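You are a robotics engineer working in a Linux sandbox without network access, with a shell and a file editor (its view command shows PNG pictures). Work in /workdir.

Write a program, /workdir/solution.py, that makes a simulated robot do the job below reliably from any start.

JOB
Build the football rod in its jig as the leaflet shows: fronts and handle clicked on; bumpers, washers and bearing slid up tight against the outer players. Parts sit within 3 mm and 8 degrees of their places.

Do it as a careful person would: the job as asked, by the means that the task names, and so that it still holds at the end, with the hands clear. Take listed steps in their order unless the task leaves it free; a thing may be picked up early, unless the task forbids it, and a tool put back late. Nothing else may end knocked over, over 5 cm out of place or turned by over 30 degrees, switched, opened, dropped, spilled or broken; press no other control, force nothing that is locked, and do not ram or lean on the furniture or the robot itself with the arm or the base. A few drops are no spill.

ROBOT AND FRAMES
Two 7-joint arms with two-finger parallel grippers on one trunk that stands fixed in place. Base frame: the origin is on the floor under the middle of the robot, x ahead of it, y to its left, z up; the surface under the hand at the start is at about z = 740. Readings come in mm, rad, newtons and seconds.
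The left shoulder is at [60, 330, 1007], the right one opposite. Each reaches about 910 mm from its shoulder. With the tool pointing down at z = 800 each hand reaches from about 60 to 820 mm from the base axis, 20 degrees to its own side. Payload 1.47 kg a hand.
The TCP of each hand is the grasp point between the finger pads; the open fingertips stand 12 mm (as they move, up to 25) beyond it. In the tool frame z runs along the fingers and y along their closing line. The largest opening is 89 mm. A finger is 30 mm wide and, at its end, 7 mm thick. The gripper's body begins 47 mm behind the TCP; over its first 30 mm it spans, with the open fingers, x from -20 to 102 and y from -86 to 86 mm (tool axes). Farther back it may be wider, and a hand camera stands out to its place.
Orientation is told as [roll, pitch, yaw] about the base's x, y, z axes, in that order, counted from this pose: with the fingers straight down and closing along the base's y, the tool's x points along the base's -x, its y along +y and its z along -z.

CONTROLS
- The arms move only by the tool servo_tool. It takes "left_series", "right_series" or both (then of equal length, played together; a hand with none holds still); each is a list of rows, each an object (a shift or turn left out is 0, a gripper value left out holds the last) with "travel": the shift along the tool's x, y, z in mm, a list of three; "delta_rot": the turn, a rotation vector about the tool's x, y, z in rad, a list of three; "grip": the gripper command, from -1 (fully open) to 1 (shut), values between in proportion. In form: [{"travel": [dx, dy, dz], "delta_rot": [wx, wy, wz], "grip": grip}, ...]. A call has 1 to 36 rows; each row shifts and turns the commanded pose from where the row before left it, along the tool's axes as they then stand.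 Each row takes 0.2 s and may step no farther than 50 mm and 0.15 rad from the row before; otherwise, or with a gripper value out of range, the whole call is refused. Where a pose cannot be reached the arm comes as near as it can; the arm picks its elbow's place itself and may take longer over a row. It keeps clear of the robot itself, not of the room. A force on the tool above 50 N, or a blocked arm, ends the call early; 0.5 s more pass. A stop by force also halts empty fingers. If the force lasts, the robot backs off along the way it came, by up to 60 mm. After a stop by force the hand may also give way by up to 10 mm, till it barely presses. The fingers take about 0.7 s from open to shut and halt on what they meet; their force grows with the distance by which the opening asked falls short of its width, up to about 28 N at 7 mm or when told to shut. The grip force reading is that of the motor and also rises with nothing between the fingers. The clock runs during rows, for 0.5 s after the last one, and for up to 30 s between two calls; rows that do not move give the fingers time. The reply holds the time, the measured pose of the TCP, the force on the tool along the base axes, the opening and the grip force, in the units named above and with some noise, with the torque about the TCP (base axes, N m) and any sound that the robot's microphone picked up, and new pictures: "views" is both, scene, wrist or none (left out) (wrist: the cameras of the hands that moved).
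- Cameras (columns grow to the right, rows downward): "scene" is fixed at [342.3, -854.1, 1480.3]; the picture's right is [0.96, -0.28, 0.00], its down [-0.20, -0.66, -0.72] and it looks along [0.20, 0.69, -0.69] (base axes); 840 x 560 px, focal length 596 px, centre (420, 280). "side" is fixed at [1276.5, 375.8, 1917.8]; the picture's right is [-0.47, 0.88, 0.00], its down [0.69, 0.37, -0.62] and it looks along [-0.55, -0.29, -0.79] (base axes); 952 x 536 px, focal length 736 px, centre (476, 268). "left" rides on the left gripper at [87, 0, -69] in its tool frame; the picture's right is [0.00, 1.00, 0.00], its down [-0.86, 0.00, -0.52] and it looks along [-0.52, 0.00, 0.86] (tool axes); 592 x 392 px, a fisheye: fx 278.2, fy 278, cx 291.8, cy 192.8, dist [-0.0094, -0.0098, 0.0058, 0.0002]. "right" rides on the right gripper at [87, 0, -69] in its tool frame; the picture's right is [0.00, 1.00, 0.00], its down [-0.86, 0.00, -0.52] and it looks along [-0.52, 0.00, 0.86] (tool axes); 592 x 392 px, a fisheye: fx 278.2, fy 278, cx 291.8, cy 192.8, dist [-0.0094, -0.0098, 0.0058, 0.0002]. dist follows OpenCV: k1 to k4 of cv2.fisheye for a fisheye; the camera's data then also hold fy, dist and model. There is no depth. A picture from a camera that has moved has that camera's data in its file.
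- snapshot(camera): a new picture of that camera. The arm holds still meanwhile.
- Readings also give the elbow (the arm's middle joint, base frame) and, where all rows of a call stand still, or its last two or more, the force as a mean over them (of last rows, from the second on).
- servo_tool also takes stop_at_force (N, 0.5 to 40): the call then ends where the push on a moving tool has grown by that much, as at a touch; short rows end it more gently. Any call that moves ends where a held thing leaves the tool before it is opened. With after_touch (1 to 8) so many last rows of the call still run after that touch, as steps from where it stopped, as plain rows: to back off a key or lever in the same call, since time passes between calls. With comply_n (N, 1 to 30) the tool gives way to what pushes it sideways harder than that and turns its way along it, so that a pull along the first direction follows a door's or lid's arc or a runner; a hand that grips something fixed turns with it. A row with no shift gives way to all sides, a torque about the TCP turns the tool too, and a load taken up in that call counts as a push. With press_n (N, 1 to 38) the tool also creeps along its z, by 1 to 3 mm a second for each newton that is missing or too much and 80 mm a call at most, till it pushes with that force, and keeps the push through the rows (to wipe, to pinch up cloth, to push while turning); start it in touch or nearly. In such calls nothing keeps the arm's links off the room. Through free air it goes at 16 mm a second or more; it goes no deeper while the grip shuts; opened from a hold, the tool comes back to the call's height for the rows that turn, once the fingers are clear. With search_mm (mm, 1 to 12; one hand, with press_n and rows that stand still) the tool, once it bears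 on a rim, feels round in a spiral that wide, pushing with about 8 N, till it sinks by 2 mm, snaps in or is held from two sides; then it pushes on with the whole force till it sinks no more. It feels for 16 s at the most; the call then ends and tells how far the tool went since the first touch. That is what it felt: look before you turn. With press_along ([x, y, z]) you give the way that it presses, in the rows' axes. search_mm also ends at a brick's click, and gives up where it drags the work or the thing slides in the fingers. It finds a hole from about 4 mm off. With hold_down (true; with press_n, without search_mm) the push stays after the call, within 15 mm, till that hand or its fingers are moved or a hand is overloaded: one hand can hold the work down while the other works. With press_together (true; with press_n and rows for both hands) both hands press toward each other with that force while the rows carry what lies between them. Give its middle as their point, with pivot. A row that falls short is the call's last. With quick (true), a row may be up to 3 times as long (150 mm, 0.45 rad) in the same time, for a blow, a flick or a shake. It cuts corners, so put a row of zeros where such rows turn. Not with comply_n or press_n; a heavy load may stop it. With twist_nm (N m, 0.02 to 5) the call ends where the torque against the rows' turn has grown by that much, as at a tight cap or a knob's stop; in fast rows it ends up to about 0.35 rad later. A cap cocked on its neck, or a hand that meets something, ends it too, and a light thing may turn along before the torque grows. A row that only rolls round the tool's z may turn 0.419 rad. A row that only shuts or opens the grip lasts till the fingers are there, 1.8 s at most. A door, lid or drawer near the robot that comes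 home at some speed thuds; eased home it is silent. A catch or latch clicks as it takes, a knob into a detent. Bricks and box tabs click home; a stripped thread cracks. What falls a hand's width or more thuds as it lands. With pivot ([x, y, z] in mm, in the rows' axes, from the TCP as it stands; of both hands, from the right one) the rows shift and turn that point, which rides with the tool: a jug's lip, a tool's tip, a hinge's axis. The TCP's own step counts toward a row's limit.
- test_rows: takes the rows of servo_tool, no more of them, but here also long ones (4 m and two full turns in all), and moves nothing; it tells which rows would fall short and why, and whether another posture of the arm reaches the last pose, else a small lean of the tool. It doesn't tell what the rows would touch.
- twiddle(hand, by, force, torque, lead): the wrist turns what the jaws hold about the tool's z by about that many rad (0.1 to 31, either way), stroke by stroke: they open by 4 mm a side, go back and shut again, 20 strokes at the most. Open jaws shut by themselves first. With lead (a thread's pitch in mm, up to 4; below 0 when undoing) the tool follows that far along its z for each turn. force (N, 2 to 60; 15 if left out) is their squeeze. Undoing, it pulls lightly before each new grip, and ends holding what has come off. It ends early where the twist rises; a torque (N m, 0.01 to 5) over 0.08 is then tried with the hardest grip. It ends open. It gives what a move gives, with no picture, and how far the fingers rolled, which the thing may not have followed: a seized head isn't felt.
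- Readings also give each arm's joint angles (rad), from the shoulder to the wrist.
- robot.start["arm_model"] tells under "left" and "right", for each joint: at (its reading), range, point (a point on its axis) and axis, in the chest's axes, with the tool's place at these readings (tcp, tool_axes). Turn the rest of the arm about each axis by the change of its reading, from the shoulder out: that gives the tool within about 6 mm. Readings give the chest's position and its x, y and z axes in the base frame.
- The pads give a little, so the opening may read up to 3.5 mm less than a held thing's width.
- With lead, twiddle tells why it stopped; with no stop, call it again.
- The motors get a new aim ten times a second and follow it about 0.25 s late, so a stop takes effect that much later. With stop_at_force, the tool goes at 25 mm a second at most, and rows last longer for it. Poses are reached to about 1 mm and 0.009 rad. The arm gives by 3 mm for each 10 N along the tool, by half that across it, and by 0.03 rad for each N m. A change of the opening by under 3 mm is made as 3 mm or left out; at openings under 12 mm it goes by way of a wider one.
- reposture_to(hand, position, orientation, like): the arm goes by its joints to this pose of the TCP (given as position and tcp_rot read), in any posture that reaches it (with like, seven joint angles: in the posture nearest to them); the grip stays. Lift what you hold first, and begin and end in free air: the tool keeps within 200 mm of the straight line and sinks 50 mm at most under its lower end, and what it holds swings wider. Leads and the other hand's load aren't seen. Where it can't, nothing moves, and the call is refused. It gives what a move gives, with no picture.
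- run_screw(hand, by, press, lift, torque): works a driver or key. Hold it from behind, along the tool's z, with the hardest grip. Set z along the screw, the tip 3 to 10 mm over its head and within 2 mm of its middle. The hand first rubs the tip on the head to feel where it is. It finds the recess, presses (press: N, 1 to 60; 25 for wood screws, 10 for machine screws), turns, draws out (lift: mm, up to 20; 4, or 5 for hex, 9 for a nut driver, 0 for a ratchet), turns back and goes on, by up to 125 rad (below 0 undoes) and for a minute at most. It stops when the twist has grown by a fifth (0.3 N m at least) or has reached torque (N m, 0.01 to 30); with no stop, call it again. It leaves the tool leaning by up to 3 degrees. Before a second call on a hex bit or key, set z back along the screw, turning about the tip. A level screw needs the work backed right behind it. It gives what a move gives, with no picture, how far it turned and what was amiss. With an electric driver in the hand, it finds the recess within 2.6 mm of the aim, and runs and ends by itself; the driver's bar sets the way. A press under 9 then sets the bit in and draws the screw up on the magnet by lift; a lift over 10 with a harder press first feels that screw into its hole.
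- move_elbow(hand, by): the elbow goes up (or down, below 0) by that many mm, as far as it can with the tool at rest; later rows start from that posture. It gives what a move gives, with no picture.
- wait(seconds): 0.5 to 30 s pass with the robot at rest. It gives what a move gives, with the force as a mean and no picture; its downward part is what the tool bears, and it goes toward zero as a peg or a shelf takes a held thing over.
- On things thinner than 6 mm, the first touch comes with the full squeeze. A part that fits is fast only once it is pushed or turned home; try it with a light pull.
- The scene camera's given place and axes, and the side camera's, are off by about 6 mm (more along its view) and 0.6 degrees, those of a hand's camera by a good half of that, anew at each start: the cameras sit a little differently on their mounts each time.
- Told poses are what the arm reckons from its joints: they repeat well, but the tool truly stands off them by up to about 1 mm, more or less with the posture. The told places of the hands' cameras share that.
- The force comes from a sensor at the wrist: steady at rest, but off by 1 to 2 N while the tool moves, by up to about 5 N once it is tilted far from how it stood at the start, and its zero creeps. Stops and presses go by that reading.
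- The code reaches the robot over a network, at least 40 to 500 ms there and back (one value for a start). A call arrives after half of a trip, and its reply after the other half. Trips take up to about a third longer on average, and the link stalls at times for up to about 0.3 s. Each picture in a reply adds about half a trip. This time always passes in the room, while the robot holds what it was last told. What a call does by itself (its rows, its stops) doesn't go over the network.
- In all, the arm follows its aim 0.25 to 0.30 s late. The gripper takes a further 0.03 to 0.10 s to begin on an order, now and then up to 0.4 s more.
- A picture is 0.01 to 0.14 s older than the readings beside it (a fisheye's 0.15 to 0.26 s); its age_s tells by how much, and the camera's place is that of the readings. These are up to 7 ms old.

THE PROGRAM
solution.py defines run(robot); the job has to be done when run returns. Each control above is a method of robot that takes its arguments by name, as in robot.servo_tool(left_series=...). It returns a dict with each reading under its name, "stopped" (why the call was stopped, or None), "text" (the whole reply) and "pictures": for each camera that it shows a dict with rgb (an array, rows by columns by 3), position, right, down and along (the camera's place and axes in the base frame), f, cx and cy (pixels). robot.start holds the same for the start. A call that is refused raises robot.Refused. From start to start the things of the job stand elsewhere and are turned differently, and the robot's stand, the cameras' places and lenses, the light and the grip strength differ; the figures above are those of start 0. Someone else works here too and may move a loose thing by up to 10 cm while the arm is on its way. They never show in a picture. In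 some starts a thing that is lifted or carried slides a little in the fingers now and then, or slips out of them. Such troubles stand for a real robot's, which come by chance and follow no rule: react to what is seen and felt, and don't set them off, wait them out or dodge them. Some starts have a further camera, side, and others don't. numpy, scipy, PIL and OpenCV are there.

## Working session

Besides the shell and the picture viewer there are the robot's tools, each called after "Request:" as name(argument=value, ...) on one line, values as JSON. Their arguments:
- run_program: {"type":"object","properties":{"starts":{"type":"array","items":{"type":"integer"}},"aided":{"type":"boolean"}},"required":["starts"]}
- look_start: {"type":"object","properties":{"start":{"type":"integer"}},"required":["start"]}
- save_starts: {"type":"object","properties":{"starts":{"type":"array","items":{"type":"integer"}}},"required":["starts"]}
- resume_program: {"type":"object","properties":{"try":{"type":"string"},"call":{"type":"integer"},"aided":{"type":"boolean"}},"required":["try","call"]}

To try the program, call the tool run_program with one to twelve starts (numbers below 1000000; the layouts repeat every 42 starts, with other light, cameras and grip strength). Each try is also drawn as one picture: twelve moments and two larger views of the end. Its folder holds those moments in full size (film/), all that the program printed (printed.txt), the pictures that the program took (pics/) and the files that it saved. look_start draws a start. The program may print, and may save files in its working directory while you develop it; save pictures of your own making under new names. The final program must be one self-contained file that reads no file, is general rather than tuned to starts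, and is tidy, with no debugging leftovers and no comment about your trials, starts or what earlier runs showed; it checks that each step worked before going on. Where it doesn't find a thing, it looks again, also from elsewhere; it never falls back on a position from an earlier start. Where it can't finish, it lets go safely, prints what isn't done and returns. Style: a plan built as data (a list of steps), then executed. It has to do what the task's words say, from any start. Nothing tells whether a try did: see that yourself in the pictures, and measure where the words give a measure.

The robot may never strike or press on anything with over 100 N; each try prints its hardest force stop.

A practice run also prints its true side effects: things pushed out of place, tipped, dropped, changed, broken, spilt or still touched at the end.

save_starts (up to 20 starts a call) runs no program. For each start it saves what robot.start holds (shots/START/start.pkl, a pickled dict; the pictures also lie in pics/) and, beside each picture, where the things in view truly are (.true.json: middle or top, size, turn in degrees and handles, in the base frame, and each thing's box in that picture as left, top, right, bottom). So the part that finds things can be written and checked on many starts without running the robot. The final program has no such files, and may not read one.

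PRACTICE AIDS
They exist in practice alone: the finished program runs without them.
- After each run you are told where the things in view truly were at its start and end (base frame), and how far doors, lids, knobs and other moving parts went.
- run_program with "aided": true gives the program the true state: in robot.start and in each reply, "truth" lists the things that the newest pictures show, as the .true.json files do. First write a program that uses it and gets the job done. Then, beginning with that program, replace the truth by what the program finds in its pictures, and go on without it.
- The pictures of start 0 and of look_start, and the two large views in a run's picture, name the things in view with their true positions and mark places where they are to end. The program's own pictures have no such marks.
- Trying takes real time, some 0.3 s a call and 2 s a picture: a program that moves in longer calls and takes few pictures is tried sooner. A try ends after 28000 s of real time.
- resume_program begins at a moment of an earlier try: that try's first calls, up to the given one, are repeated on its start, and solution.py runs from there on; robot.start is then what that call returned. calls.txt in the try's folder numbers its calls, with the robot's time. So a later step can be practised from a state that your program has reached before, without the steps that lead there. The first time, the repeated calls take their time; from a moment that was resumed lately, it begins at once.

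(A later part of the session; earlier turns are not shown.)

```bash
cd /workdir && cat src/60_steps.py
```

```text
# ---------------------------------------------------------------- pushing

class Push:
    """Drives a hand along a straight line against resistance, though the arm bends aside under load."""

    def __init__(self, hand, way, line=None):
        self.hand, self.way, self.zero = hand, way, hand.force
        self.line = hand.tool if line is None else line
        self.snaps, self.stopped = hand.rig.snaps, None

    @property
    def snapped(self):
        return self.hand.rig.snaps > self.snaps

    @property
    def gone(self):
        return (self.hand.tool[:3, 3] - self.line[:3, 3]) @ self.way

    @property
    def force(self):
        return (self.zero - self.hand.force) @ self.way

    @property
    def over(self):
        """Whether something has snapped in or slipped out."""
        return self.snapped or "left the tool" in (self.stopped or "")

    def step(self, by, **options):
        hand = self.hand
        aside = 0.6 * (self.line[:3, 3] - hand.tool[:3, 3]) + 0.2 * (hand.force - self.zero)
        aim = pose(turn=0.6 * turn_of(self.line @ inverse(hand.tool))) @ hand.aim
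        aim[:3, 3] = hand.aim[:3, 3] + aside + (by - aside @ self.way) * self.way
        self.stopped = hand.move(aim, step=max(2.0, abs(by) / 7), **options)

    def advance(self, length, most):
        """Goes on till it has gone that far, pushes with that force, or something snaps in or slips."""
        by = 3.0
        for _ in range(60):
            before, left = self.gone, length - self.gone
            if left < 0.5 or self.force > most or self.over:
                return
            by = min(by, left + 0.5, 1 + (most - self.force) / 4 if by <= 3 else by)
            self.step(by, **({"stop_at_force": 6} if by > 4 else {}))
            by = float(np.clip(2.5 * (self.gone - before), 3, 45))

    def coax(self, length):
        """Goes on that far with little force, wriggling the load free where it catches."""
        for radius in (0.8, 1.4, 2.0, 1.4, 2.0):
            self.advance(length, 5)
            if self.gone > length - 2 or self.over:
                return
            self.ease_off()
            self.stopped = wriggle(self.hand, radius, self.way)

    def ease_off(self):
        for _ in range(8):
            if self.force > 1.5:
                self.step(-min(0.4 * self.force + 0.5, 8))


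# ---------------------------------------------------------------- the players

NUDGES = [(0, 0), (0, 0), (1.2, 0), (-1.2, 0), (0, 1.2), (0, -1.2), (2.2, 0), (-2.2, 0)]


def lay_half(bench, kind, goal, above, seated):
    """Lays a half on the goal from that far above it; it is to go down to within seated. Returns the hand and the half."""
    hand = fetch(bench, bench.loose(kind), goal, bench.rig.hands)
    thing = hand.load
    for _ in range(2):
        carry(bench, hand, shifted(goal, 21 * Z))
        seen = bench.drift(look_at_load(bench, hand)) @ goal
        lose_check(bench, hand, lower(hand, seen, above, 3, 10))
        for radius in (1.2, 2.2, 3.2):
            if thing.pose[2, 3] - seen[2, 3] > seated:
                lose_check(bench, hand, wriggle(hand, radius, -Z))
        if thing.pose[2, 3] - seen[2, 3] <= seated:
            let_go(hand, 35)
            return hand, thing
    raise Trouble(f"the {kind.name} does not go down into its place")


def check_half(bench, hand, thing, goal):
    view = hand.look()
    goal_here = bench.drift(view) @ goal
    fit = bench.fit(thing, [view], goal_here, (2, 2, 1.5, 0.03, 0.03, 0.03))
    ends = [(-55, 0, 7), (55, 0, 7), (GROOVE, TORSO, 7)]
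    off = np.abs(apply(fit.pose, ends) - apply(goal_here, ends)).max(0)
    if fit.agreement < 0.5 or np.any(off > (2.2, 2.2, 4)):
        search(bench, thing, goal)
        raise Trouble(f"the {thing.kind.name} does not lie in its place")
    thing.pose = goal


def seat_back(bench, nest):
    goal = bench.jig.pose @ pose((0, nest, BED))
    hand, back = lay_half(bench, BACK, goal, 12, 3.5)
    check_half(bench, hand, back, goal)
    back.loose = False


def press_chest(hand, goal, along):
    """Presses with shut fingers on the front at the goal, that far toward its head."""
    yaw, lean = yaw_and_lean(hand.tool)
    tops = [pad_pose(apply(goal, (along, 0, HALF + 1)), yaw, share * lean, 0) for share in (0, 0.5, 1)]
    top = next((T for T in tops if hand.reaches(T)), tops[-1])
    hand.move(shifted(top, 20 * Z), width=0)
    hand.settle(shifted(top, 7 * Z), 0.8)
    push = Push(hand, -Z)
    push.step(11, stop_at_force=4)
    push.advance(14, 45)
    push.ease_off()
    hand.move(shifted(hand.aim, 35 * Z), width=50)


def click_front(bench, nest):
    goal, snaps = bench.jig.pose @ pose((0, nest, BED + HALF)), bench.rig.snaps
    hand, front = lay_half(bench, FRONT, goal, 8, 2.4)
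    for along in (10, 20, 0):
        if bench.rig.snaps == snaps:
            check_half(bench, hand, front, goal)
            press_chest(hand, goal, along)
    if bench.rig.snaps == snaps:
        raise Trouble("the front did not click")
    front.pose, front.loose = goal, False


# ---------------------------------------------------------------- the rod

Sight = namedtuple("Sight", "view hole roll")


def rod_holds(bench, goal):
    """For both hands, tool poses in the rod's frame, each with a hole in front of its camera."""
    rod, room = bench.rod, bench.room(bench.rod)
    for high, lean in product((15, 19, 22), (0.3, 0.4, 0.2, 0.5, 0.1, 0, 0.6, 0.7, -0.2)):
        holds = {}
        for (hand, hole), behind in product(zip(bench.rig.hands, HOLES[1:]), (60, 48, 75, 90)):
            hold = backed(tool_pose((0, hole + behind * hand.side, 0), hand.side * np.pi / 2, -lean * Y), high)
            if hand not in holds and all(hand.reaches(T @ hold) and clearance(T @ hold @ gripper_boxes(28), room, 3) > 0.5
                                         for T in (rod.pose, goal)):
                holds[hand] = hold
        if len(holds) == 2:
            return holds
    find_strayed_rod(bench)
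    raise Trouble("the hands cannot take hold of the rod")


def fit_rod(bench, view, T, y, sigma):
    """Fits the rod about its point y. It starts from several places, since a reflection can pass for the outline."""
    starts = [T @ pose(across * X) for across in np.array([0, -1.2, 1.2]) * sigma[0]]
    return bench.fit(bench.rod, [view], starts, sigma, (10, 6, 3, 2)[sigma[0] < 2:], T @ pose(y * Y))


def sight_rod(bench, hand, T, sigma):
    """Looks at the rod, expected at T, before a hand: the view, the middle of its hole and its roll (nan if none shows)."""
    view, y = hand.look(), HOLES[1 if hand.side > 0 else 2]
    up = -hand.tool[:3, 2] @ T[:3, :3]
    lean = pose(turn=np.arctan2(up[0], up[2]) * Y)
    fit = fit_rod(bench, view, T @ lean, y, sigma)
    seen = fit.pose @ inverse(lean)
    score, shift, roll = find_hole(view, seen, y)
    if score < (0.38 if fit.agreement > 0.35 else 0.5):
        shift, roll = 0, np.nan
    return Sight(view, apply(seen, (0, y + shift, 0)), roll)


def hover_over_rod(bench, goal):
    """Brings both hands over the rod and corrects its pose. Returns their holds and the roll of the holes."""
    rod, holds = bench.rod, rod_holds(bench, goal)
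    for hand, hold in holds.items():
        go(bench, hand, backed(rod.pose @ hold, 40), 36)
    left, right = (sight_rod(bench, hand, rod.pose, (3, 0, 0.5, 0.002, 0, 0.01)) for hand in holds)
    along = unit(left.hole - right.hole)
    across = unit(np.cross(along, Z))
    rod.pose = pose((left.hole + right.hole) / 2 - along * np.mean(HOLES[1:]))
    rod.pose[:3, :3] = np.c_[across, along, np.cross(across, along)]
    return holds, (left.roll + right.roll) / 2


def take_rod(bench, holds):
    rig, rod = bench.rig, bench.rod
    rig.move({hand: [hand.aim] for hand in holds}, width=29)
    rig.settle({hand: backed(rod.pose @ hold, 24) for hand, hold in holds.items()}, 0.8)
    rig.move({hand: [backed(hand.aim, -24)] for hand in holds}, 8, stop_at_force=5)
    if all(distance(hand.tool, rod.pose @ hold) < 3.5 for hand, hold in holds.items()):
        rig.grip(rig.hands, 0)
        if all(11 < hand.width < 19 for hand in rig.hands):
            for hand in rig.hands:
                hand.load, hand.held = rod, inverse(hand.tool) @ rod.pose
            return
        rig.grip(rig.hands, 29)
    rig.move({hand: [backed(hand.aim, HOVER)] for hand in holds})
    find_strayed_rod(bench)
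    raise Trouble("the fingers did not get round the rod")


def move_rod(bench, poses):
    """Moves the rod through the poses with both hands, and raises if one of them has lost it."""
    rig = bench.rig
    stopped = rig.move({hand: [T @ inverse(hand.held) for T in poses] for hand in rig.hands}, 18)
    if "left the tool" in (stopped or "") or any(not 11 < hand.width < 19 for hand in rig.hands):
        raise Trouble("the rod is not in both hands")


def carry_rod(bench, goal):
    """Lifts the rod over all that is in the way and brings it over the goal."""
    height = max(TABLE + 86, bench.rod.pose[2, 3] + 20)
    move_rod(bench, [at_height(bench.rod.pose, height), at_height(goal, height), shifted(goal, 16 * Z)])


def lower_rod(bench, targets):
    """Lowers the rod till it touches. True if the hands got down to their targets."""
    rig = bench.rig
    rig.settle({hand: shifted(T, 13 * Z) for hand, T in targets.items()}, 0.5)
    rig.move({hand: [shifted(hand.aim, -15 * Z)] for hand in targets}, 2.5, stop_at_force=5)
    move_rod(bench, [])
    return all(hand.tool[2, 3] - T[2, 3] < 3 for hand, T in targets.items())


def leave_rod(bench, goal):
    rig = bench.rig
    for hand in rig.hands:
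        hand.load = None
    rig.grip(rig.hands, 30)
    rig.move({hand: [backed(hand.aim, 40)] for hand in rig.hands}, 20)
    bench.rod.pose = goal


def take_rod_holes_up(bench, goal):
    """Takes the rod with its holes near the top. A rod that has rolled is first turned on its rest, bit by bit."""
    on_rest = shifted(bench.rest.pose, ROD_ON_REST * Z)
    holds, roll = hover_over_rod(bench, goal)
    if np.isnan(roll):
        find_strayed_rod(bench)
        holds, roll = hover_over_rod(bench, goal)
    for _ in range(7):
        if abs(roll) < 0.4:
            return take_rod(bench, holds)
        turned = on_rest @ pose(turn=(-0.4 if roll > 0 else 0.4) * Y)
        take_rod(bench, hover_over_rod(bench, turned)[0])
        carry_rod(bench, turned)
        lower_rod(bench, {hand: turned @ inverse(hand.held) for hand in holds})
        leave_rod(bench, on_rest)
        holds, roll = hover_over_rod(bench, goal)
    raise Trouble("the holes of the rod do not come to the top")


def hole_misses(bench, goal, sights):
    """How far each hole that was seen is from its place on the rod at the goal."""
    if any(np.isnan(sight.roll) for sight in sights):
        raise Trouble("a hole of the rod is not where it should be")
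    return np.array([apply(bench.drift(sight.view) @ goal, y * Y) - sight.hole for sight, y in zip(sights, HOLES[1:])])


def lay_rod(bench):
    hands, goal = bench.rig.hands, bench.jig.pose @ ROD_IN_JIG
    take_rod_holes_up(bench, goal)
    carry_rod(bench, goal)
    for nudge in NUDGES:
        sights = [sight_rod(bench, hand, hand.tool @ hand.held, (0.3, 0, 1.5, 0.005, 0, 0.005)) for hand in hands]
        misses, roll = hole_misses(bench, goal, sights), np.mean([sight.roll for sight in sights])
        misses[:, 1] = misses[:, 1].mean()
        for hand, miss in zip(hands, misses):
            hand.held = inverse(shifted(hand.tool, miss)) @ goal @ pose(turn=roll * (abs(roll) > 0.06) * Y)
        if lower_rod(bench, {hand: goal @ pose((*nudge, 0)) @ inverse(hand.held) for hand in hands}):
            break
        move_rod(bench, [shifted(goal, 16 * Z)])
    else:
        raise Trouble("the rod does not go down over the pins")
    leave_rod(bench, goal)
    sights = [sight_rod(bench, hand, goal, (1, 0, 2, 0.005, 0, 0.005)) for hand in hands]
    if np.any(np.abs(hole_misses(bench, goal, sights)) > (3, 3, 5)):
        raise Trouble("the rod does not lie over the pins")
    bench.rod.loose = False


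# ---------------------------------------------------------------- the fittings

PROBES = [(0, 0), (0, -1.8), (0, 1.8), (1.8, 0), (-1.8, 0), (0, 0), (0, -3.4), (0, 3.4)]


def on_rod(rod, side, out):
    """The pose of a fitting that far out along one end of the rod, its leading end toward the players."""
    return rod @ pose((0, side * out, 0), (0, 0, np.pi * (side > 0)))


def out_of(rod, side, T):
    return side * apply(inverse(rod), T[:3, 3])[1]


def seat_of(kind, side):
    """How far out from the rod's middle a fitting belongs."""
    if kind is HANDLE:
        return ROD_END - 6.5
    stack = (BUMPER, WASHER, BEARING)
    inner = sum(2 * other.half_length for other in stack[:stack.index(kind)])
    return side * HOLES[0 if side > 0 else 2] + TORSO + inner + kind.half_length


def start_on_rod(bench, hand):
    """Gets the load over the rod's end. Returns the push that does it and how far out that began."""
    thing, side, rod = hand.load, hand.side, bench.rod
    entry = ROD_END + thing.kind.half_length
    for x, z in PROBES:
        carry(bench, hand, on_rod(rod.pose, side, entry + 22))
        view = look_at_load(bench, hand)
        fit = fit_rod(bench, view, rod.pose, side * ROD_END, (2, 2, 0.5, 0, 0, 0.003))
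        seen = fit.pose if fit.agreement > 0.45 else rod.pose
        start = on_rod(seen, side, entry + 4) @ pose((x, 0, z)) @ inverse(hand.held)
        hand.settle(start)
        push = Push(hand, -side * rod.pose[:3, 1], start)
        push.step(13, stop_at_force=9 if thing.kind in (BEARING, HANDLE) else 4)
        if push.gone <= 8 and not push.over:
            push.step(-8 - push.gone)
        if push.gone > 8 or push.over:
            return push, entry + 4
    raise Trouble(f"the {thing.kind.name} does not go over the rod's end")


def slide_home(push, kind, length):
    """Slides a fitting that far and then up tight, or till it snaps in."""
    push.advance(length - 4, 40)
    if not push.snapped and push.gone > length - 6:
        push.advance(length + 4, 45 if kind is HANDLE else push.force + 5)


def thread(bench, kind, side):
    """Puts a fitting on one end of the rod and slides it as far as the hand can go. Returns it."""
    hand, rod = bench.hand(side), bench.rod
    fetch(bench, bench.loose(kind), on_rod(rod.pose, side, ROD_END + kind.half_length + 22), [hand])
    thing = hand.load
    push, out = start_on_rod(bench, hand)
    length, room = out - seat_of(kind, side), bench.room(thing, rod)
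    opened, palm = gripper_boxes(round(hand.width + 9)), gripper_boxes(round(hand.width))[6:]
    free = next((d - 5 for d in np.arange(14, length, 2) if clearance(shifted(push.line, d * push.way) @ opened, room, 1) < 0
                 or clearance(shifted(push.line, d * push.way) @ palm, bench.boxes(among=[rod]), 3) < 2), None)
    push.coax(min(length - 8, free or length))
    if free is None:
        slide_home(push, kind, length)
    else:
        push.advance(free, 40)
    push.ease_off()
    thing.pose, thing.loose = on_rod(rod.pose, side, out - push.gone), False
    let_go(hand)
    return thing


def shove(bench, thing, side):
    """Pushes a fitting along the rod to its place from behind, with the fingers astride the rod."""
    hand, rod, kind = bench.hand(side), bench.rod, thing.kind
    out, width = out_of(rod.pose, side, thing.pose), 12.5 if kind is HANDLE else 21
    astride = on_rod(np.eye(4), side, out + kind.half_length + 19) @ pad_pose((0, 0, -7), -np.pi / 2, (0, 0, 0), width)
    travel(bench, hand, backed(rod.pose @ astride, HOVER), width)
    fit = fit_rod(bench, hand.look(), rod.pose, side * out, (2, 0, 0.5, 0, 0, 0.003))
    start = (fit.pose if fit.agreement > 0.45 else rod.pose) @ astride
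    hand.settle(backed(start, 28))
    hand.move(backed(hand.aim, -28), step=7, stop_at_force=2.5)
    if distance(hand.tool, start) > 3:
        hand.move(backed(hand.aim, HOVER))
        raise Trouble("the fingers did not get astride the rod")
    push = Push(hand, -side * rod.pose[:3, 1], start)
    slide_home(push, kind, out + 4 - seat_of(kind, side))
    push.ease_off()
    thing.pose = on_rod(rod.pose, side, min(out, out + 4 - push.gone))
    hand.move(shifted(hand.aim, -3 * push.way), shifted(hand.aim, HOVER * Z - 3 * push.way), step=20)


def gap_of(bench, thing, side):
    """Looks from above at a fitting on the rod and returns how far it is from its place. It may sit cocked on the tip."""
    rod, kind = bench.rod, thing.kind
    view = look_at(bench, thing.pose[:3, 3], 150, hands=[bench.hand(side)])
    seen = bench.drift(view) @ rod.pose
    out, seat = out_of(rod.pose, side, thing.pose), seat_of(kind, side)
    near, anywhere = ([on_rod(seen, side, at) for at in outs]
                      for outs in ((out, out + 3), np.arange(seat, ROD_END + kind.half_length, 4)))
    cocked = [on_rod(seen, side, ROD_END - deep) @ pose(turn=tilt * X) @ pose(-kind.half_length * Y)
              for tilt, deep in product((-0.4, 0, 0.4), (3, 9))]
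    for starts, play, least in ((near, 1, 0.6), (anywhere, 1, 0.6), (cocked, 5, 0.72)):
        fit = bench.fit(thing, [view], starts, (1, 2, 0.5 * play, 0.02 * play, 0, 0.02 * play), (8, 6, 3, 2)[play == 1:])
        if fit.agreement > least:
            out = out_of(seen, side, fit.pose) + (starts is cocked) * kind.radius * abs(fit.pose[2, 1])
            thing.pose = on_rod(rod.pose, side, out)
            return out - seat
    thing.loose = True
    search(bench, thing, thing.pose)
    raise Trouble(f"the {kind.name} is not on the rod")


def threaded(bench, kind, side):
    """The fitting of that kind that is on that end of the rod, or None."""
    return next((thing for thing in bench.fittings
                 if thing.kind is kind and not thing.loose and out_of(bench.rod.pose, side, thing.pose) > 0), None)


def fit_ring(bench, kind, side):
    thing = threaded(bench, kind, side) or thread(bench, kind, side)
    for _ in range(3):
        if gap_of(bench, thing, side) < 1.5:
            return
        shove(bench, thing, side)
    raise Trouble(f"the {kind.name} does not go up tight")


def click_handle(bench):
    snaps = bench.rig.snaps
    handle = threaded(bench, HANDLE, -1) or thread(bench, HANDLE, -1)
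    for _ in range(3):
        if bench.rig.snaps == snaps:
            gap_of(bench, handle, -1)
            shove(bench, handle, -1)
    if bench.rig.snaps == snaps:
        raise Trouble("the handle did not click")
```

```bash
cd /workdir && sed -n 88,135p src/40_bench.py; cat x_rod.py x_fault.py devlog.py
```

```text
    cv2.fillConvexPoly(image, cv2.convexHull(np.round(points[:, 1::-1]).astype(np.int32)), value)


def height_map(boxes):
    """The top of what stands in or close by each cell of the grid; something flat may lie anywhere."""
    tops = np.full(GRID.shape[:2], TABLE + 10, np.float32)
    for points in sorted((box_corners([B]) for B in boxes), key=lambda points: points[:, 2].max()):
        paint(tops, (points[:, :2] - GRID[0, 0]) / CELL, max(points[:, 2].max(), TABLE + 10))
    return cv2.dilate(tops, np.ones((5, 5)))


def carrying_map(hand, tops, poses, yaws):
    """For each cell, how high the TCP must be to take these orientations, and the cost: how far the load could fall."""
    heights = []
    for B in hand.boxes(hand.width):
        outlines, shape = [box_corners([B]) @ T[:3, :3].T for T in poses], np.zeros((141, 141), np.uint8)
        for points in outlines:
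            paint(shape, points / CELL + 70, 1)
        heights.append(cv2.dilate(tops, shape) - np.min(outlines, axis=(0, 1))[2] + 9)
    heights = np.max(heights, axis=0)
    costs = 1 + (cv2.blur(heights, (7, 7)) - heights.min()) / 6 + 3 * ((GRID[..., 0] < 290) | (np.abs(GRID[..., 1]) > 540))
    for T, yaw in zip(poses, yaws):
        stretch, turn = hand.posture(np.dstack([GRID, heights]), T[:3, 2], yaw)
        costs += 30 * (np.maximum(stretch - SPAN - 4, 0) + (np.abs(turn - 3) > 3)) + 0.08 * np.maximum(FOLDED - stretch, 0)
    return heights.ravel(), costs.ravel()


def cheapest_ways(costs, T):
    """The cost of getting from the cell under T to every cell, and the cell that each is entered from."""
    cells = np.arange(costs.size).reshape(GRID.shape[:2])
    links = [(cells[:-1], cells[1:], 1), (cells[:, :-1], cells[:, 1:], 1),
             (cells[:-1, :-1], cells[1:, 1:], 1.41), (cells[:-1, 1:], cells[1:, :-1], 1.41)]
    graph = sum(csr_matrix((length * (costs[a] + costs[b]).ravel() / 2, (a.ravel(), b.ravel())), (costs.size,) * 2) for a, b, length in links)
    return dijkstra(graph, False, np.linalg.norm(GRID - T[:2, 3], axis=-1).argmin(), True)


def low_route(bench, hand, start, goal):
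    """The way for a loaded hand: low over the table, round things rather than over them, turning where there is room."""
    tops = height_map(bench.boxes(hand.load))
    turning, end_yaw = hand.line(start, hand.yaw, goal, np.inf)
    turning = [start, *turning]
    yaws = np.linspace(hand.yaw, end_yaw, len(turning))
    first, swing, last = (carrying_map(hand, tops, turning[part], yaws[part]) for part in (np.s_[:1], np.s_[:], np.s_[-1:]))
    (coming, back), (going, on) = cheapest_ways(first[1], start), cheapest_ways(last[1], goal)
    spot = np.argmin(1.001 * coming + going + len(turning) * swing[1])

    def stand(T, cell, height):
        return shifted(T, (*GRID.reshape(-1, 2)[cell], height) - T[:3, 3])

import random as _random
_mr=move_rod;_ONCE=[1]
def move_rod(bench,poses):
    if _ONCE[0] and len(poses)==3:
        _ONCE[0]=0;rig=bench.rig;rnd=_random.Random(str(rig.left.tool.round(1)));s=rnd.uniform(.05,1)
        mid=shifted(poses[0],s*(poses[1][:3,3]-poses[0][:3,3]));_mr(bench,[poses[0],mid])
        hs=rnd.choice([rig.hands,rig.hands,[rig.left],[rig.right]]);rig.grip(hs,30);rig.grip(hs,0);print(f'FAULT rod {[h.name for h in hs]} at {mid[:3,3].round()}')
        return _mr(bench,[])
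    return _mr(bench,poses)
_wrap('find_strayed_rod',lambda r,b:_show(b.rod))
_wrap('hover_over_rod',lambda r,b,g:f'roll {r[1]:.2f} {_show(b.rod)}')
_STEP=[0];_look2=Hand.look
class _Budget(BaseException): pass
def _blook(self):
    if _N[0]>420: raise SystemError('budget')
    return _look2(self)
Hand.look=_blook

import random as _random
_FAULTS={'washer':2,'bearing':1,'handle':1,'bumper':1}
_DONE=set();_move=Hand.move;_STEP=[None,0]
class _Budget(BaseException): pass
def _fmove(self,*goals,**k):
    fr=_sys._getframe(1)
    if fr.f_code.co_name=='carry' and k.get('step')==18 and len(goals)>8 and _FAULTS.get(self.load.kind.name,0)>0 and _STEP[0] not in _DONE and fr.f_back.f_code.co_name in('start_on_rod','lay_half'):
        rnd=_random.Random(str(self.tool.round(1)));_FAULTS[self.load.kind.name]-=1;_DONE.add(_STEP[0])
        n=rnd.randrange(1,len(goals)-1);s=_move(self,*goals[:n],**k)
        if s and s!='out of reach': return s
        _move(self,*goals[n:n+2],step=18,width=self.width+8);print(f'  FAULT {self.load.kind.name} at {self.load.pose[:3,3].round()}')
        return 'the held thing left the tool'
    return _move(self,*goals,**k)
Hand.move=_fmove
_look2=Hand.look
def _blook(self):
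    if _N[0]-_STEP[1]>330: raise _Budget()
    return _look2(self)
Hand.look=_blook
_perform2=perform
def perform(bench,step):
    _STEP[:]=step.name,_N[0]
    try: r=_perform2(bench,step)
    except _Budget:
        print('GAVE UP '+step.name);r=False;_STEP[1]=_N[0];_empty(bench)
    return r or step.action in(fit_ring,click_handle) and 'see that' not in step.name and 'handle' not in step.name


# ---- development logging
import sys as _sys, pickle as _pickle, traceback as _tb
_N=[0];_B=[None];_P=[0]
_print=print;_LOG=[]
def print(*a):
    s=' '.join(str(x) for x in a)
    with open('dev.log','a') as f: f.write(s+'\n')
    if not s.startswith((' ','STEP')): _print(f'#{_N[0]}',s[:900] if s.startswith('Trace') else s.split(': ')[-1][:70])
class _Count:
    def __init__(s,r): s.r=r;s.start=r.start;s.Refused=r.Refused
    def __getattr__(s,k):
        f=getattr(s.r,k)
        def g(**a):
            _N[0]+=1;r=f(**a);_P[0]+=len(r.get('pictures') or {});return r
        return g
for _k in ('swing','ease_arm'):
    def _w(f,k):
        def g(h,*a):
            n=h.rig.reading['time_s'];f(h,*a);print(f"    #{_N[0]} {k} {h.name} {'REFUSED ' if n==h.rig.reading['time_s'] else ''}p={h.tool[:3,3].round()} j={np.round(h.rig.reading[h.name+'_joint angles'],1).tolist()}")
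        return g
    setattr(Hand,_k,_w(getattr(Hand,_k),_k))
_send=Rig.send
def _logsend(self,series,**o):
    r=_send(self,series,**o);R=self.reading
    snd=[l.split(';')[0].replace('the force on the tool changed by as much as was asked','FORCE')[:110] for l in R['text'].split('\n') if l.split(':')[0] not in ('time_s','chest position','chest axes','stops so far') and (l.startswith(('left hand','right hand')) or not l.startswith(('left','right','truth')))]
    for h in series:
        y,l=yaw_and_lean(h.tool)
        print(f"    #{_N[0]} {R['time_s']:.0f}s {h.name[0]} n={len(series[h])} {'saf' if o else ''} p={R[h.name+'_position']} yaw={y:.2f} lean={l[:2].round(2)} w={h.width} g={h.grip_force} F={R[h.name+'_wrist_force']} j={np.round(R[h.name+'_joint angles'],1).tolist()}".replace(', ',' '),snd or '')
        _JOINTS.append((_N[0],h.name,h.tool,R[h.name+'_joint angles'],R[h.name+'_elbow']))
    return r
Rig.send=_logsend
_look=Hand.look
def _loglook(self):
    v=_look(self);_A.clear();print(f"  look #{_N[0]} {self.name} by {_sys._getframe(1).f_code.co_name}/{_sys._getframe(2).f_code.co_name} w={self.width}")
    _VIEWS.append((_N[0],self.name,self.width,self.tool,self.mount,self.balance,[(t.kind.name,t.pose) for t in _things()],self.held if self.load else None));_TRUTH[_N[0]]=self.rig.reading.get('truth');return v
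_VIEWS=[];_TRUTH={};_JOINTS=[]
Hand.look=_loglook
def _things(): b=_B[0];return [*b.parts,b.jig,b.rack,b.rest,b.leaflet]
def _truth(thing,T):
    ts=[t for t in _B[0].rig.reading.get('truth',[]) if t['name'].endswith(thing.kind.name)]
    if not ts: return ''
    c=apply(T,(0,0,7 if thing.kind in (BACK,FRONT) else 0));t=min(ts,key=lambda t:np.linalg.norm(c-t['centre']))
    return f"truth {t['centre']} yaw {t['yaw']} tilt {t['tilt']} err {(c-t['centre']).round(1)}"
_fit=Bench.fit;_A=[]
def _logfit(self,thing,views,T,sigma,*a,**k):
    f=_fit(self,thing,views,T,sigma,*a,**k);who=_sys._getframe(1);who=who.f_back if who.f_code.co_name[0]=='<' else who
    _A.append(f.agreement)
    many=who.f_code.co_name in('calibrate','identify','candidates','gap_of')
    if not many: print(f"  fit {thing.kind.name} in {who.f_code.co_name} a={f.agreement:.2f}/{f.count} d={f.x[:3].round(1)} {np.degrees(f.x[3:]).round(1)} at {f.pose[:3,3].round(1)}",_truth(thing,f.pose))
    return f
Bench.fit=_logfit
def _wrap(name,show):
    f=globals()[name]
    def g(*a,**k):
        t=time.process_time();r=f(*a,**k);t=time.process_time()-t
        if r is not None or name!='plan_grasp': print(f"  {name}: {show(r,*a)}"+f" ({t:.0f}s)"*(t>1))
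        return r
    globals()[name]=g
_wrap('lower',lambda r,h,g,*a:f"high {h.load.pose[2,3]-g[2,3]:.1f}")
_wrap('find_hole',lambda r,*a:np.round(r,2))
_wrap('gap_of',lambda r,b,t,s:f"{r:.1f} best {max(_A[1:]):.2f} n={len(_A)-1} {_truth(t,t.pose)}")
_wrap('plan_grasp',lambda r,*a:r and f"{r.hand.name} {r.thing.kind.name} {r.thing.pose[:2,3].round()} cost {r.cost:.2f} tool {r.grasp.tool[:3,3].round()} {yaw_and_lean(r.grasp.tool)[1].round(2)} yaw {yaw_and_lean(r.grasp.tool)[0]:.1f} open {r.opening}")
for _n in ('relay','rake'): _wrap(_n,lambda r,*a:r)
def _show(t): return f"{t.kind.name} at {t.pose[:3,3].round(1)} x{t.pose[:3,0].round(2)} y{t.pose[:3,1].round(2)} {_truth(t,t.pose)}"
_wrap('examine',lambda r,b,t,*a:r and _show(t))
_bf=best_fit
def best_fit(*a):
    f=_bf(*a)
    if _sys._getframe(1).f_code.co_name=='moved': _A.append(f.agreement)
    return f
_wrap('look_at_load',lambda r,b,h:f"{np.round(_A,2)} in tool {h.held[:3,3].round(1)} {_show(h.load)}")
_wrap('candidates',lambda r,*a:[T[:3,3].round().tolist() for T in r[:3]])
_srun=Scan.run
def _logscan(self,*a):
    t=time.process_time();r=_srun(self,*a)
    if _sys._getframe(1).f_code.co_name not in('identify','candidates','<listcomp>'): print(f"  scan in {_sys._getframe(1).f_code.co_name}",[(round(float(s),2),*T[:2,3].round().tolist()) for s,T in r[:5]],f"{time.process_time()-t:.1f}s")
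    return r
Scan.run=_logscan
_STATES={}
def _state(b):
    return dict(things=[(None if t.pose is None else t.pose.tolist(),t.loose) for t in _things()],hands=[(h.mount.tolist(),h.balance.tolist(),h.aim.tolist(),float(h.yaw)) for h in b.rig.hands])
def _dump():
    _pickle.dump(dict(states=_STATES,views=_VIEWS,joints=_JOINTS,truth=_TRUTH),open('dev.pkl','wb'))
_perform=perform
def perform(bench,step):
    _B[0]=bench;i=next(i for i,s in enumerate(_PLAN) if s is step)
    print(f"STEP {i} {step.name} after call {_N[0]} t={bench.rig.reading['time_s']:.0f} cpu={time.process_time():.0f}");_STATES[i]=(_N[0],_state(bench));_dump()
    if i>=_STOP: return False
    r=_perform(bench,step)
    if step.action is calibrate:
        h=bench.hand(*step.arguments);print('  mount',h.mount[:3,3].round(2),turn_of(h.mount).round(4),'jig',bench.jig.pose[:3,3].round(2),round(yaw_of(bench.jig.pose),4))
    return r
_empty=empty_hands
def empty_hands(b):
    e=_sys.exc_info()[1]
    if not isinstance(e,Trouble): print(_tb.format_exc()[-800:])
    _empty(b)
_PLAN=list(PLAN);_STOP=99;_RESUME=None
_Bench=Bench
def Bench(robot):
    if _RESUME:
        robot.start['arm_model']={'left':{'point':[[60,330,0]]},'right':{'point':[[60,-330,0]]}}
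        robot.start['pictures']={k:{'rgb':np.full((8,8,3),99)} for k in('left','right')}
    b=_B[0]=_Bench(robot)
    if _RESUME:
        i,(_N[0],st)=_RESUME;del PLAN[:i]
        for t,(p,l) in zip(_things(),st['things']): t.pose,t.loose=None if p is None else np.array(p),l
        for h,(m,ba,a,y) in zip(b.rig.hands,st['hands']): h.mount,h.balance,h.aim,h.yaw=np.array(m),np.array(ba,np.float32),np.array(a),y
    return b
_run=run
def run(robot):
    np.set_printoptions(suppress=True)
    try: _run(_Count(robot))
    except Exception: print(_tb.format_exc())
    _dump()
```

```bash
cd /workdir && grep -n -i "force" runs/024_start5/*/dev.log runs/024_start5/dev.log 2>/dev/null | head -20; ls runs/024_start5; tail -5 runs/024_start5/printed.txt; grep -n "72\|stopp" runs/024_start5/calls.txt | head
```

```text
runs/024_start5/dev.log:77:    #48 99s r n=36  p=[508.4 90.1 789.5] yaw=3.13 lean=[ 0. -0.] w=38.7 g=0.1 F=[-1.1 0.4 -0.6] j=[0.6 0.7 0.2 1.6 -0.2 0.9 0.9] ['stopped in row 36 (right hand): the force on the tool passed its limit at 72 N (the readings are from after th']
runs/024_start5/dev.log:117:    #75 186s r n=7 saf p=[542.3 170.4 792.2] yaw=3.12 lean=[ 0.   -0.69] w=33.6 g=27.4 F=[-2.1 -1.3 1.2] j=[1.1 0.8 -0.3 1.6 -0.8 0.5 1.7] ['stopped in row 5 (right hand): FORCE']
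calls.txt
dev.log
dev.pkl
film
film.png
pics
printed.txt
solution.py
#248 the hands cannot take hold of the rod
#266 the hands cannot take hold of the rod
#284 the hands cannot take hold of the rod
#302 the hands cannot take hold of the rod
#305 lay the rod over the pins; click the right front on; click the middle 
36:36 72.9 s servo_tool
72:72 182.3 s servo_tool
172:172 395.5 s servo_tool
201:201 472.7 s servo_tool
272:272 656.7 s snapshot
298:298 724.8 s servo_tool
299:299 725.1 s snapshot
```

```bash
cd /workdir && sed -n 45,125p runs/024_start5/dev.log | cut -c1-230
```

```text
    #33 67s r n=1  p=[520.2 -301.5 991.2] yaw=-1.57 lean=[ 0. -0.] w=88.8 g=0.1 F=[-0.2 0.2 0.0] j=[-0.0 -0.0 0.1 2.0 0.0 1.2 -1.5] 
  look #34 right by _blook/look_at w=88.8
  scan in spot_players [(0.88, 696.0, -391.0), (0.87, 358.0, -244.0), (0.79, 556.0, -354.0), (0.43, 685.0, -392.0), (0.38, 690.0, -430.0)] 1.6s
  fit back in spot_players a=0.95/74 d=[ 0.  0. -0.] [-0.  -0.   0.1] at [ 694.8 -390.9  740. ] truth [695.0, -392.0, 747.0] yaw 1.0 tilt 0 err [-0.2  1.1 -0. ]
  fit back in spot_players a=0.94/85 d=[-0.1 -0.  -0. ] [-0.  -0.   0.1] at [ 356.9 -243.9  740. ] truth [356.0, -245.0, 747.0] yaw -96.0 tilt 0 err [ 0.9  1.1 -0. ]
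  fit back in spot_players a=0.89/87 d=[-0.1 -0.  -0. ] [ 0.  -0.   0.2] at [ 554.2 -353.2  740. ] truth [553.0, -354.0, 747.0] yaw -64.0 tilt 0 err [ 1.2  0.8 -0. ]
  scan in spot_players [] 0.0s
STEP 5 find the fronts after call 34 t=67 cpu=14
    #35 swing right p=[ 331. -480.  980.] j=[-0.5, -0.6, -0.0, 2.5, -0.0, 1.2, -2.1]
    #36 73s r n=1  p=[329.1 -480.4 979.7] yaw=-1.57 lean=[-0.  0.] w=88.8 g=0.1 F=[-0.6 0.3 -0.2] j=[-0.5 -0.6 -0.0 2.5 -0.0 1.2 -2.1] 
    #37 swing left p=[520. 300. 979.] j=[0.1, -0.0, 0.0, 2.0, -0.0, 1.1, -1.5]
    #38 75s l n=1  p=[519.1 303.1 991.5] yaw=1.57 lean=[-0.   -0.01] w=88.8 g=0.0 F=[0.0 -0.1 -0.1] j=[0.0 -0.1 0.0 2.0 0.0 1.2 -1.5] 
  look #39 left by _blook/look_at w=88.8
  scan in spot_players [(0.78, 458.0, 415.0), (0.78, 610.0, 457.0), (0.77, 638.0, 288.0), (0.67, 460.0, 410.0), (0.45, 640.0, 166.0)] 2.3s
  fit front in spot_players a=0.90/109 d=[0.2 0.  0. ] [-0. -0. -0.] at [458.1 414.6 740. ] truth [457.0, 415.0, 747.0] yaw -12.0 tilt 0 err [ 1.1 -0.4 -0. ]
  fit front in spot_players a=0.93/90 d=[0.2 0.2 0. ] [-0. -0.  0.] at [607.9 456.5 740. ] truth [607.0, 457.0, 747.0] yaw -66.0 tilt 0 err [ 0.9 -0.5 -0. ]
  fit front in spot_players a=0.92/141 d=[-0.   0.1 -0. ] [-0.  -0.   0.3] at [639.  288.2 740. ] truth [639.0, 290.0, 747.0] yaw 116.0 tilt 0 err [-0.  -1.8 -0. ]
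  scan in spot_players [(0.45, 640.0, 166.0), (0.43, 751.0, 134.0)] 0.7s
STEP 6 lay the left back in its nest after call 39 t=75 cpu=17
  plan_grasp: right back [ 695. -391.] cost 0.43 tool [ 8.  0. 27.] [ 0. -0.  0.] yaw 3.1 open 48.0
  plan_grasp: right back [ 357. -244.] cost 0.27 tool [ 8.  0. 27.] [ 0. -0.  0.] yaw 3.1 open 48.0
  plan_grasp: right back [ 554. -353.] cost 0.37 tool [ 8.  0. 27.] [ 0. -0.  0.] yaw 3.1 open 48.0
    #40 swing left p=[330. 480. 980.] j=[-0.5, -0.6, -0.0, 2.5, -0.0, 1.2, -2.1]
    #41 82s l n=1  p=[330.3 479.1 979.8] yaw=1.56 lean=[-0.  0.] w=88.8 g=0.2 F=[0.1 0.2 -0.6] j=[-0.5 -0.6 -0.0 2.5 -0.0 1.2 -2.1] 
    #42 swing right p=[ 364. -245.  980.] j=[0.3, -0.5, 0.0, 2.5, 0.0, 1.2, 0.4]
    #43 87s r n=5  p=[364.9 -244.4 811.8] yaw=3.04 lean=[ 0. -0.] w=48.0 g=0.1 F=[-0.1 0.3 -0.1] j=[0.3 -0.2 0.0 2.8 0.0 0.6 0.4] 
  look #44 right by _blook/take w=48.0
  fit back in refit a=0.80/182 d=[ 0.8  0.4 -0. ] [-0.  -0.  -0.1] at [ 357.7 -243.5  739.9] truth [356.0, -245.0, 747.0] yaw -96.0 tilt 0 err [ 1.7  1.5 -0.1]
  fit back in refit a=0.80/182 d=[ 0.8  0.4 -0. ] [-0.  -0.  -0.1] at [ 357.7 -243.6  739.9] truth [356.0, -245.0, 747.0] yaw -96.0 tilt 0 err [ 1.7  1.4 -0.1]
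    #45 88s r n=1  p=[365.9 -244.8 806.6] yaw=3.04 lean=[ 0. -0.] w=48.0 g=0.0 F=[-0.3 0.0 0.0] j=[0.2 -0.2 0.0 2.8 0.0 0.5 0.4] 
    #46 90s r n=5 saf p=[365.9 -244.3 766.4] yaw=3.04 lean=[ 0. -0.] w=48.0 g=0.1 F=[-0.2 0.0 0.1] j=[0.2 -0.0 0.0 2.8 0.0 0.4 0.4] 
    #47 92s r n=1  p=[366.0 -244.3 766.7] yaw=3.04 lean=[ 0. -0.] w=33.9 g=27.8 F=[-0.2 0.1 0.1] j=[0.2 -0.0 0.0 2.8 0.0 0.4 0.4] 
    #48 99s r n=36  p=[508.4 90.1 789.5] yaw=3.13 lean=[ 0. -0.] w=38.7 g=0.1 F=[-1.1 0.4 -0.6] j=[0.6 0.7 0.2 1.6 -0.2 0.9 0.9] ['stopped in row 36 (right hand): the force on the tool passed its limit at 72 N (the readings are fr
    #49 100s r n=2  p=[503.9 90.9 800.5] yaw=3.13 lean=[ 0. -0.] w=33.9 g=0.1 F=[-0.5 0.4 -0.4] j=[0.6 0.7 0.2 1.6 -0.2 0.9 0.9] 
  look #50 right by _blook/look_at_load w=33.9
  look_at_load: [0.09 0.2  0.38 0.72] in tool [-1.4 -0.1 48.2] back at [502.5  91.  752.3] x[ 1.   -0.01 -0.  ] y[ 0.01  1.   -0.  ] truth [501.0, 89.0, 759.0] yaw -90.0 tilt 0 err [1.5 2.  0.3] (8s)
    #51 112s r n=11  p=[532.5 170.5 851.5] yaw=-3.14 lean=[ 0. -0.] w=33.9 g=0.1 F=[-0.6 0.1 -0.1] j=[0.7 0.9 0.2 1.0 -0.2 1.2 0.9] 
  look #52 right by _blook/look_at_load w=33.9
    #53 122s r n=3  p=[531.9 170.7 915.8] yaw=-3.14 lean=[ 0. -0.] w=60.0 g=0.1 F=[0.2 0.3 0.1] j=[0.7 0.9 0.2 0.9 -0.2 1.4 0.9] 
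  look #54 right by _blook/look_at w=60.0
  candidates: [[495.0, 87.0, 740.0], [495.0, 87.0, 755.0], [498.0, 88.0, 744.0]]
    #55 125s r n=4  p=[465.4 87.5 830.7] yaw=-3.14 lean=[-0. -0.] w=60.0 g=0.1 F=[-0.2 0.2 -0.2] j=[0.6 0.5 0.2 1.7 -0.1 0.9 0.9] 
  look #56 right by _blook/look_at w=60.0
    #57 130s r n=15  p=[495.5 116.6 831.9] yaw=1.57 lean=[0. 0.] w=60.0 g=0.1 F=[0.0 0.1 0.0] j=[0.8 0.7 -0.1 1.5 0.0 1.0 2.3] 
  look #58 right by _blook/look_at w=60.0
  fit rack in examine a=0.52/117 d=[ 5.5 -0.   0. ] [ 0.   0.  -0.3] at [669.3 -22.8 740. ] truth [668.0, -24.0, 749.0] yaw -95.0 tilt 0 err [ 1.3  1.2 -9. ]
  fit rest in examine a=0.42/57 d=[2.2 0.  0. ] [ 0.  -0.  -0.3] at [744.2 -58.6 740. ] truth [746.0, -59.0, 756.0] yaw -90.0 tilt 0 err [ -1.8   0.4 -16. ]
  examine: back at [502.4  90.8 752. ] x[ 1. -0.  0.] y[0. 1. 0.] truth [501.0, 89.0, 759.0] yaw -90.0 tilt 0 err [ 1.4  1.8 -0. ] (8s)
lay the left back in its nest: the back slipped out of the fingers
  plan_grasp: right back [ 695. -391.] cost 0.43 tool [ 8.  0. 27.] [ 0. -0.  0.] yaw 3.1 open 48.0
  plan_grasp: left back [502.  91.] cost 0.55 tool [ 8.  0. 27.] [ 0. -0.  0.] yaw 3.1 open 48.0
  plan_grasp: right back [ 554. -353.] cost 0.37 tool [ 8.  0. 27.] [ 0. -0.  0.] yaw 3.1 open 48.0
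    #59 140s r n=4  p=[494.5 117.2 979.7] yaw=1.57 lean=[0. 0.] w=60.0 g=0.0 F=[0.0 0.0 -0.1] j=[0.8 0.5 -0.1 1.3 0.0 1.3 2.3] 
    #60 swing right p=[ 561. -350.  980.] j=[0.1, 0.1, -0.1, 1.9, 0.0, 1.2, -0.5]
    #61 146s r n=5  p=[562.1 -349.6 812.2] yaw=-2.69 lean=[-0. -0.] w=48.0 g=0.0 F=[0.1 0.0 0.0] j=[-0.0 0.3 -0.0 2.1 0.0 0.7 -0.5] 
  look #62 right by _blook/take w=48.0
  fit back in refit a=0.87/180 d=[ 0.3  0.2 -0. ] [-0.   0.   0.3] at [ 554.6 -353.   740. ] truth [553.0, -354.0, 747.0] yaw -64.0 tilt 0 err [ 1.6  1.  -0. ]
  fit back in refit a=0.86/180 d=[ 0.3  0.2 -0. ] [-0.   0.   0.3] at [ 554.5 -353.   740. ] truth [553.0, -354.0, 747.0] yaw -64.0 tilt 0 err [ 1.5  1.  -0. ]
    #63 148s r n=1  p=[561.8 -349.6 807.2] yaw=-2.69 lean=[-0. -0.] w=48.0 g=0.1 F=[-0.3 0.2 -0.1] j=[-0.0 0.3 -0.0 2.1 0.0 0.7 -0.5] 
    #64 149s r n=1  p=[561.6 -349.6 806.2] yaw=-2.69 lean=[-0.  0.] w=48.0 g=0.0 F=[-0.1 0.3 -0.2] j=[-0.0 0.3 -0.0 2.1 0.0 0.7 -0.5] 
    #65 151s r n=5 saf p=[561.4 -349.5 765.8] yaw=-2.69 lean=[-0.  0.] w=48.0 g=0.0 F=[-0.5 0.1 -0.3] j=[-0.0 0.4 -0.0 2.1 -0.0 0.6 -0.5] 
    #66 152s r n=1  p=[561.6 -349.5 766.2] yaw=-2.69 lean=[-0. -0.] w=33.9 g=28.4 F=[-0.5 0.1 -0.3] j=[-0.0 0.4 -0.0 2.1 -0.0 0.6 -0.5] 
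    #67 160s r n=36  p=[359.3 -80.8 786.2] yaw=-3.14 lean=[0. 0.] w=33.9 g=27.8 F=[-0.3 0.3 -0.2] j=[0.4 0.1 0.3 2.5 -0.0 0.5 0.7] 
    #68 168s r n=36  p=[511.8 216.8 827.8] yaw=-3.14 lean=[0. 0.] w=33.9 g=28.3 F=[-0.7 0.5 -0.4] j=[0.8 1.1 0.2 0.8 -0.2 1.3 0.9] 
    #69 170s r n=6  p=[539.7 170.0 831.0] yaw=-3.14 lean=[0. 0.] w=33.9 g=27.8 F=[-0.3 -0.1 -0.4] j=[0.7 1.0 0.2 1.0 -0.2 1.2 0.9] 
  look #70 right by _blook/look_at_load w=33.9
  look_at_load: [0.33 0.54 0.54 0.65] in tool [-5.3 -0.1 -4.1] back at [534.5 170.  835.1] x[ 0.78  0.03 -0.63] y[-0.04  1.    0.  ] truth [530.0, 170.0, 812.0] yaw -90.0 tilt 0 err [ 8.8  0.2 28.5] (9s)
  fit jig in drift a=0.94/219 d=[ 0.6  1.3 -0.2] [-0.   0.  -0.1] at [533.  -13.2 740.1] 
    #71 181s r n=6  p=[538.6 170.7 807.9] yaw=3.12 lean=[ 0.   -0.68] w=33.9 g=28.3 F=[-8.8 -10.2 18.6] j=[1.1 0.8 -0.3 1.6 -0.8 0.5 1.6] 
    #72 182s r n=1  p=[539.3 171.0 806.7] yaw=3.12 lean=[ 0.   -0.69] w=34.4 g=27.8 F=[-13.6 -14.2 27.8] j=[1.1 0.8 -0.3 1.6 -0.8 0.5 1.6] 
    #73 183s r n=1  p=[542.2 170.3 792.3] yaw=3.12 lean=[ 0.   -0.69] w=33.6 g=27.7 F=[-5.5 -9.1 18.0] j=[1.1 0.8 -0.3 1.6 -0.8 0.5 1.7] 
    #74 184s r n=1  p=[542.2 170.3 792.3] yaw=3.12 lean=[ 0.   -0.69] w=33.6 g=28.0 F=[-1.7 -7.8 15.3] j=[1.1 0.8 -0.3 1.6 -0.8 0.5 1.7] 
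    #75 186s r n=7 saf p=[542.3 170.4 792.2] yaw=3.12 lean=[ 0.   -0.69] w=33.6 g=27.4 F=[-2.1 -1.3 1.2] j=[1.1 0.8 -0.3 1.6 -0.8 0.5 1.7] ['stopped in row 5 (right hand): FORCE']
  lower: high 9.8
    #76 189s r n=13 saf p=[542.3 170.6 792.2] yaw=3.12 lean=[ 0.01 -0.69] w=33.6 g=28.1 F=[-1.5 -1.5 3.2] j=[1.1 0.8 -0.3 1.6 -0.8 0.5 1.7] 
    #77 192s r n=13 saf p=[542.3 170.6 792.2] yaw=3.12 lean=[ 0.01 -0.69] w=33.6 g=27.4 F=[-1.2 -0.1 2.5] j=[1.1 0.8 -0.3 1.6 -0.8 0.5 1.7] 
    #78 195s r n=13 saf p=[542.2 170.4 792.3] yaw=3.12 lean=[ 0.   -0.69] w=33.6 g=28.1 F=[-1.6 0.0 2.4] j=[1.1 0.8 -0.3 1.6 -0.8 0.5 1.7] 
    #79 197s r n=6  p=[538.8 170.3 803.2] yaw=3.12 lean=[ 0.   -0.67] w=33.6 g=28.1 F=[-0.4 0.1 -0.5] j=[1.1 0.8 -0.3 1.6 -0.8 0.5 1.6] 
  look #80 right by _blook/look_at_load w=33.6
  look_at_load: [0.36 0.64 0.73] in tool [-0.8 -0.  -0.3] back at [538.  170.4 802.9] x[ 1.  0. -0.] y[-0.  1.  0.] truth [537.0, 170.0, 807.0] yaw -91.0 tilt 5 err [1.  0.4 2.9] (3s)
  fit jig in drift a=0.96/133 d=[ 0.   1.  -0.1] [0. 0. 0.] at [532.3 -13.5 740.3] 
```

```bash
cd /workdir && grep -H "passed its limit" runs/*/dev.log runs/*/*/dev.log 2>/dev/null | sed -e 's/ j=\[[^]]*\]//' -e 's/(the readings.*//' -e 's/the force on the tool passed its limit//' | cut -c1-220; ls runs | wc -l; cat rv.py; python rv.py 024.5 2 1.0 50 70
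```

```text
runs/019_start6/dev.log:    #298 486s r n=1  p=[680.7 39.1 807.8] yaw=1.58 lean=[0.2  0.01] w=36.0 g=0.1 F=[0.0 -0.8 1.7] ['stops so far: 1, the hardest at 50 N', 'stopped in row 1 (right hand):  at 50 N 
runs/024_start5/dev.log:    #48 99s r n=36  p=[508.4 90.1 789.5] yaw=3.13 lean=[ 0. -0.] w=38.7 g=0.1 F=[-1.1 0.4 -0.6] ['stopped in row 36 (right hand):  at 72 N 
55
"""views of a run by call number"""
from dv2 import *
from sb import crop
class _R: pass
class Run:
    def __init__(s,r):
        s.d=glob.glob(f'/workdir/runs/{r}_*' if '.' not in r else '/workdir/runs/'+r.replace('.','_start'))[0];s.p=pickle.load(open(glob.glob(s.d+'/**/dev.pkl',recursive=True)[0],'rb'))
        fs=sorted((f for f in glob.glob(s.d+'/pics/*.png') if not f.split('/')[-1].startswith('000')),key=lambda f:int(f.split('/')[-1].split('_')[0]))
        s.v={v[0]:(f,v) for f,v in zip(fs[-len(s.p['views']):],s.p['views'])}
    def view(s,n):
        f,(n,name,w,tool,mount,bal,things,held)=s.v[n];v=View(load(f),bal,mount,tool@finger_boxes(w));v.tool=tool;v.held=held;v.file=f;return v
    def bench(s,n):
        r=_R();r.start=pickle.load(open('/workdir/shots/0/start.pkl','rb'));b=Bench(r)
        for t,(k,p) in zip([*b.parts,b.jig,b.rack,b.rest,b.leaflet],s.v[n][1][6]): t.pose=p
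        return b
    def show(s,ns,cols=3,sc=1,gain=1.3): tile([cv2.putText(img(s.view(n),sc,gain),str(n),(5,16),0,.6,(255,255,0),1) for n in ns],cols)
if __name__=='__main__':
    import sys;Run(sys.argv[1]).show([int(a) for a in sys.argv[4:]],int(sys.argv[2]),float(sys.argv[3]))
```

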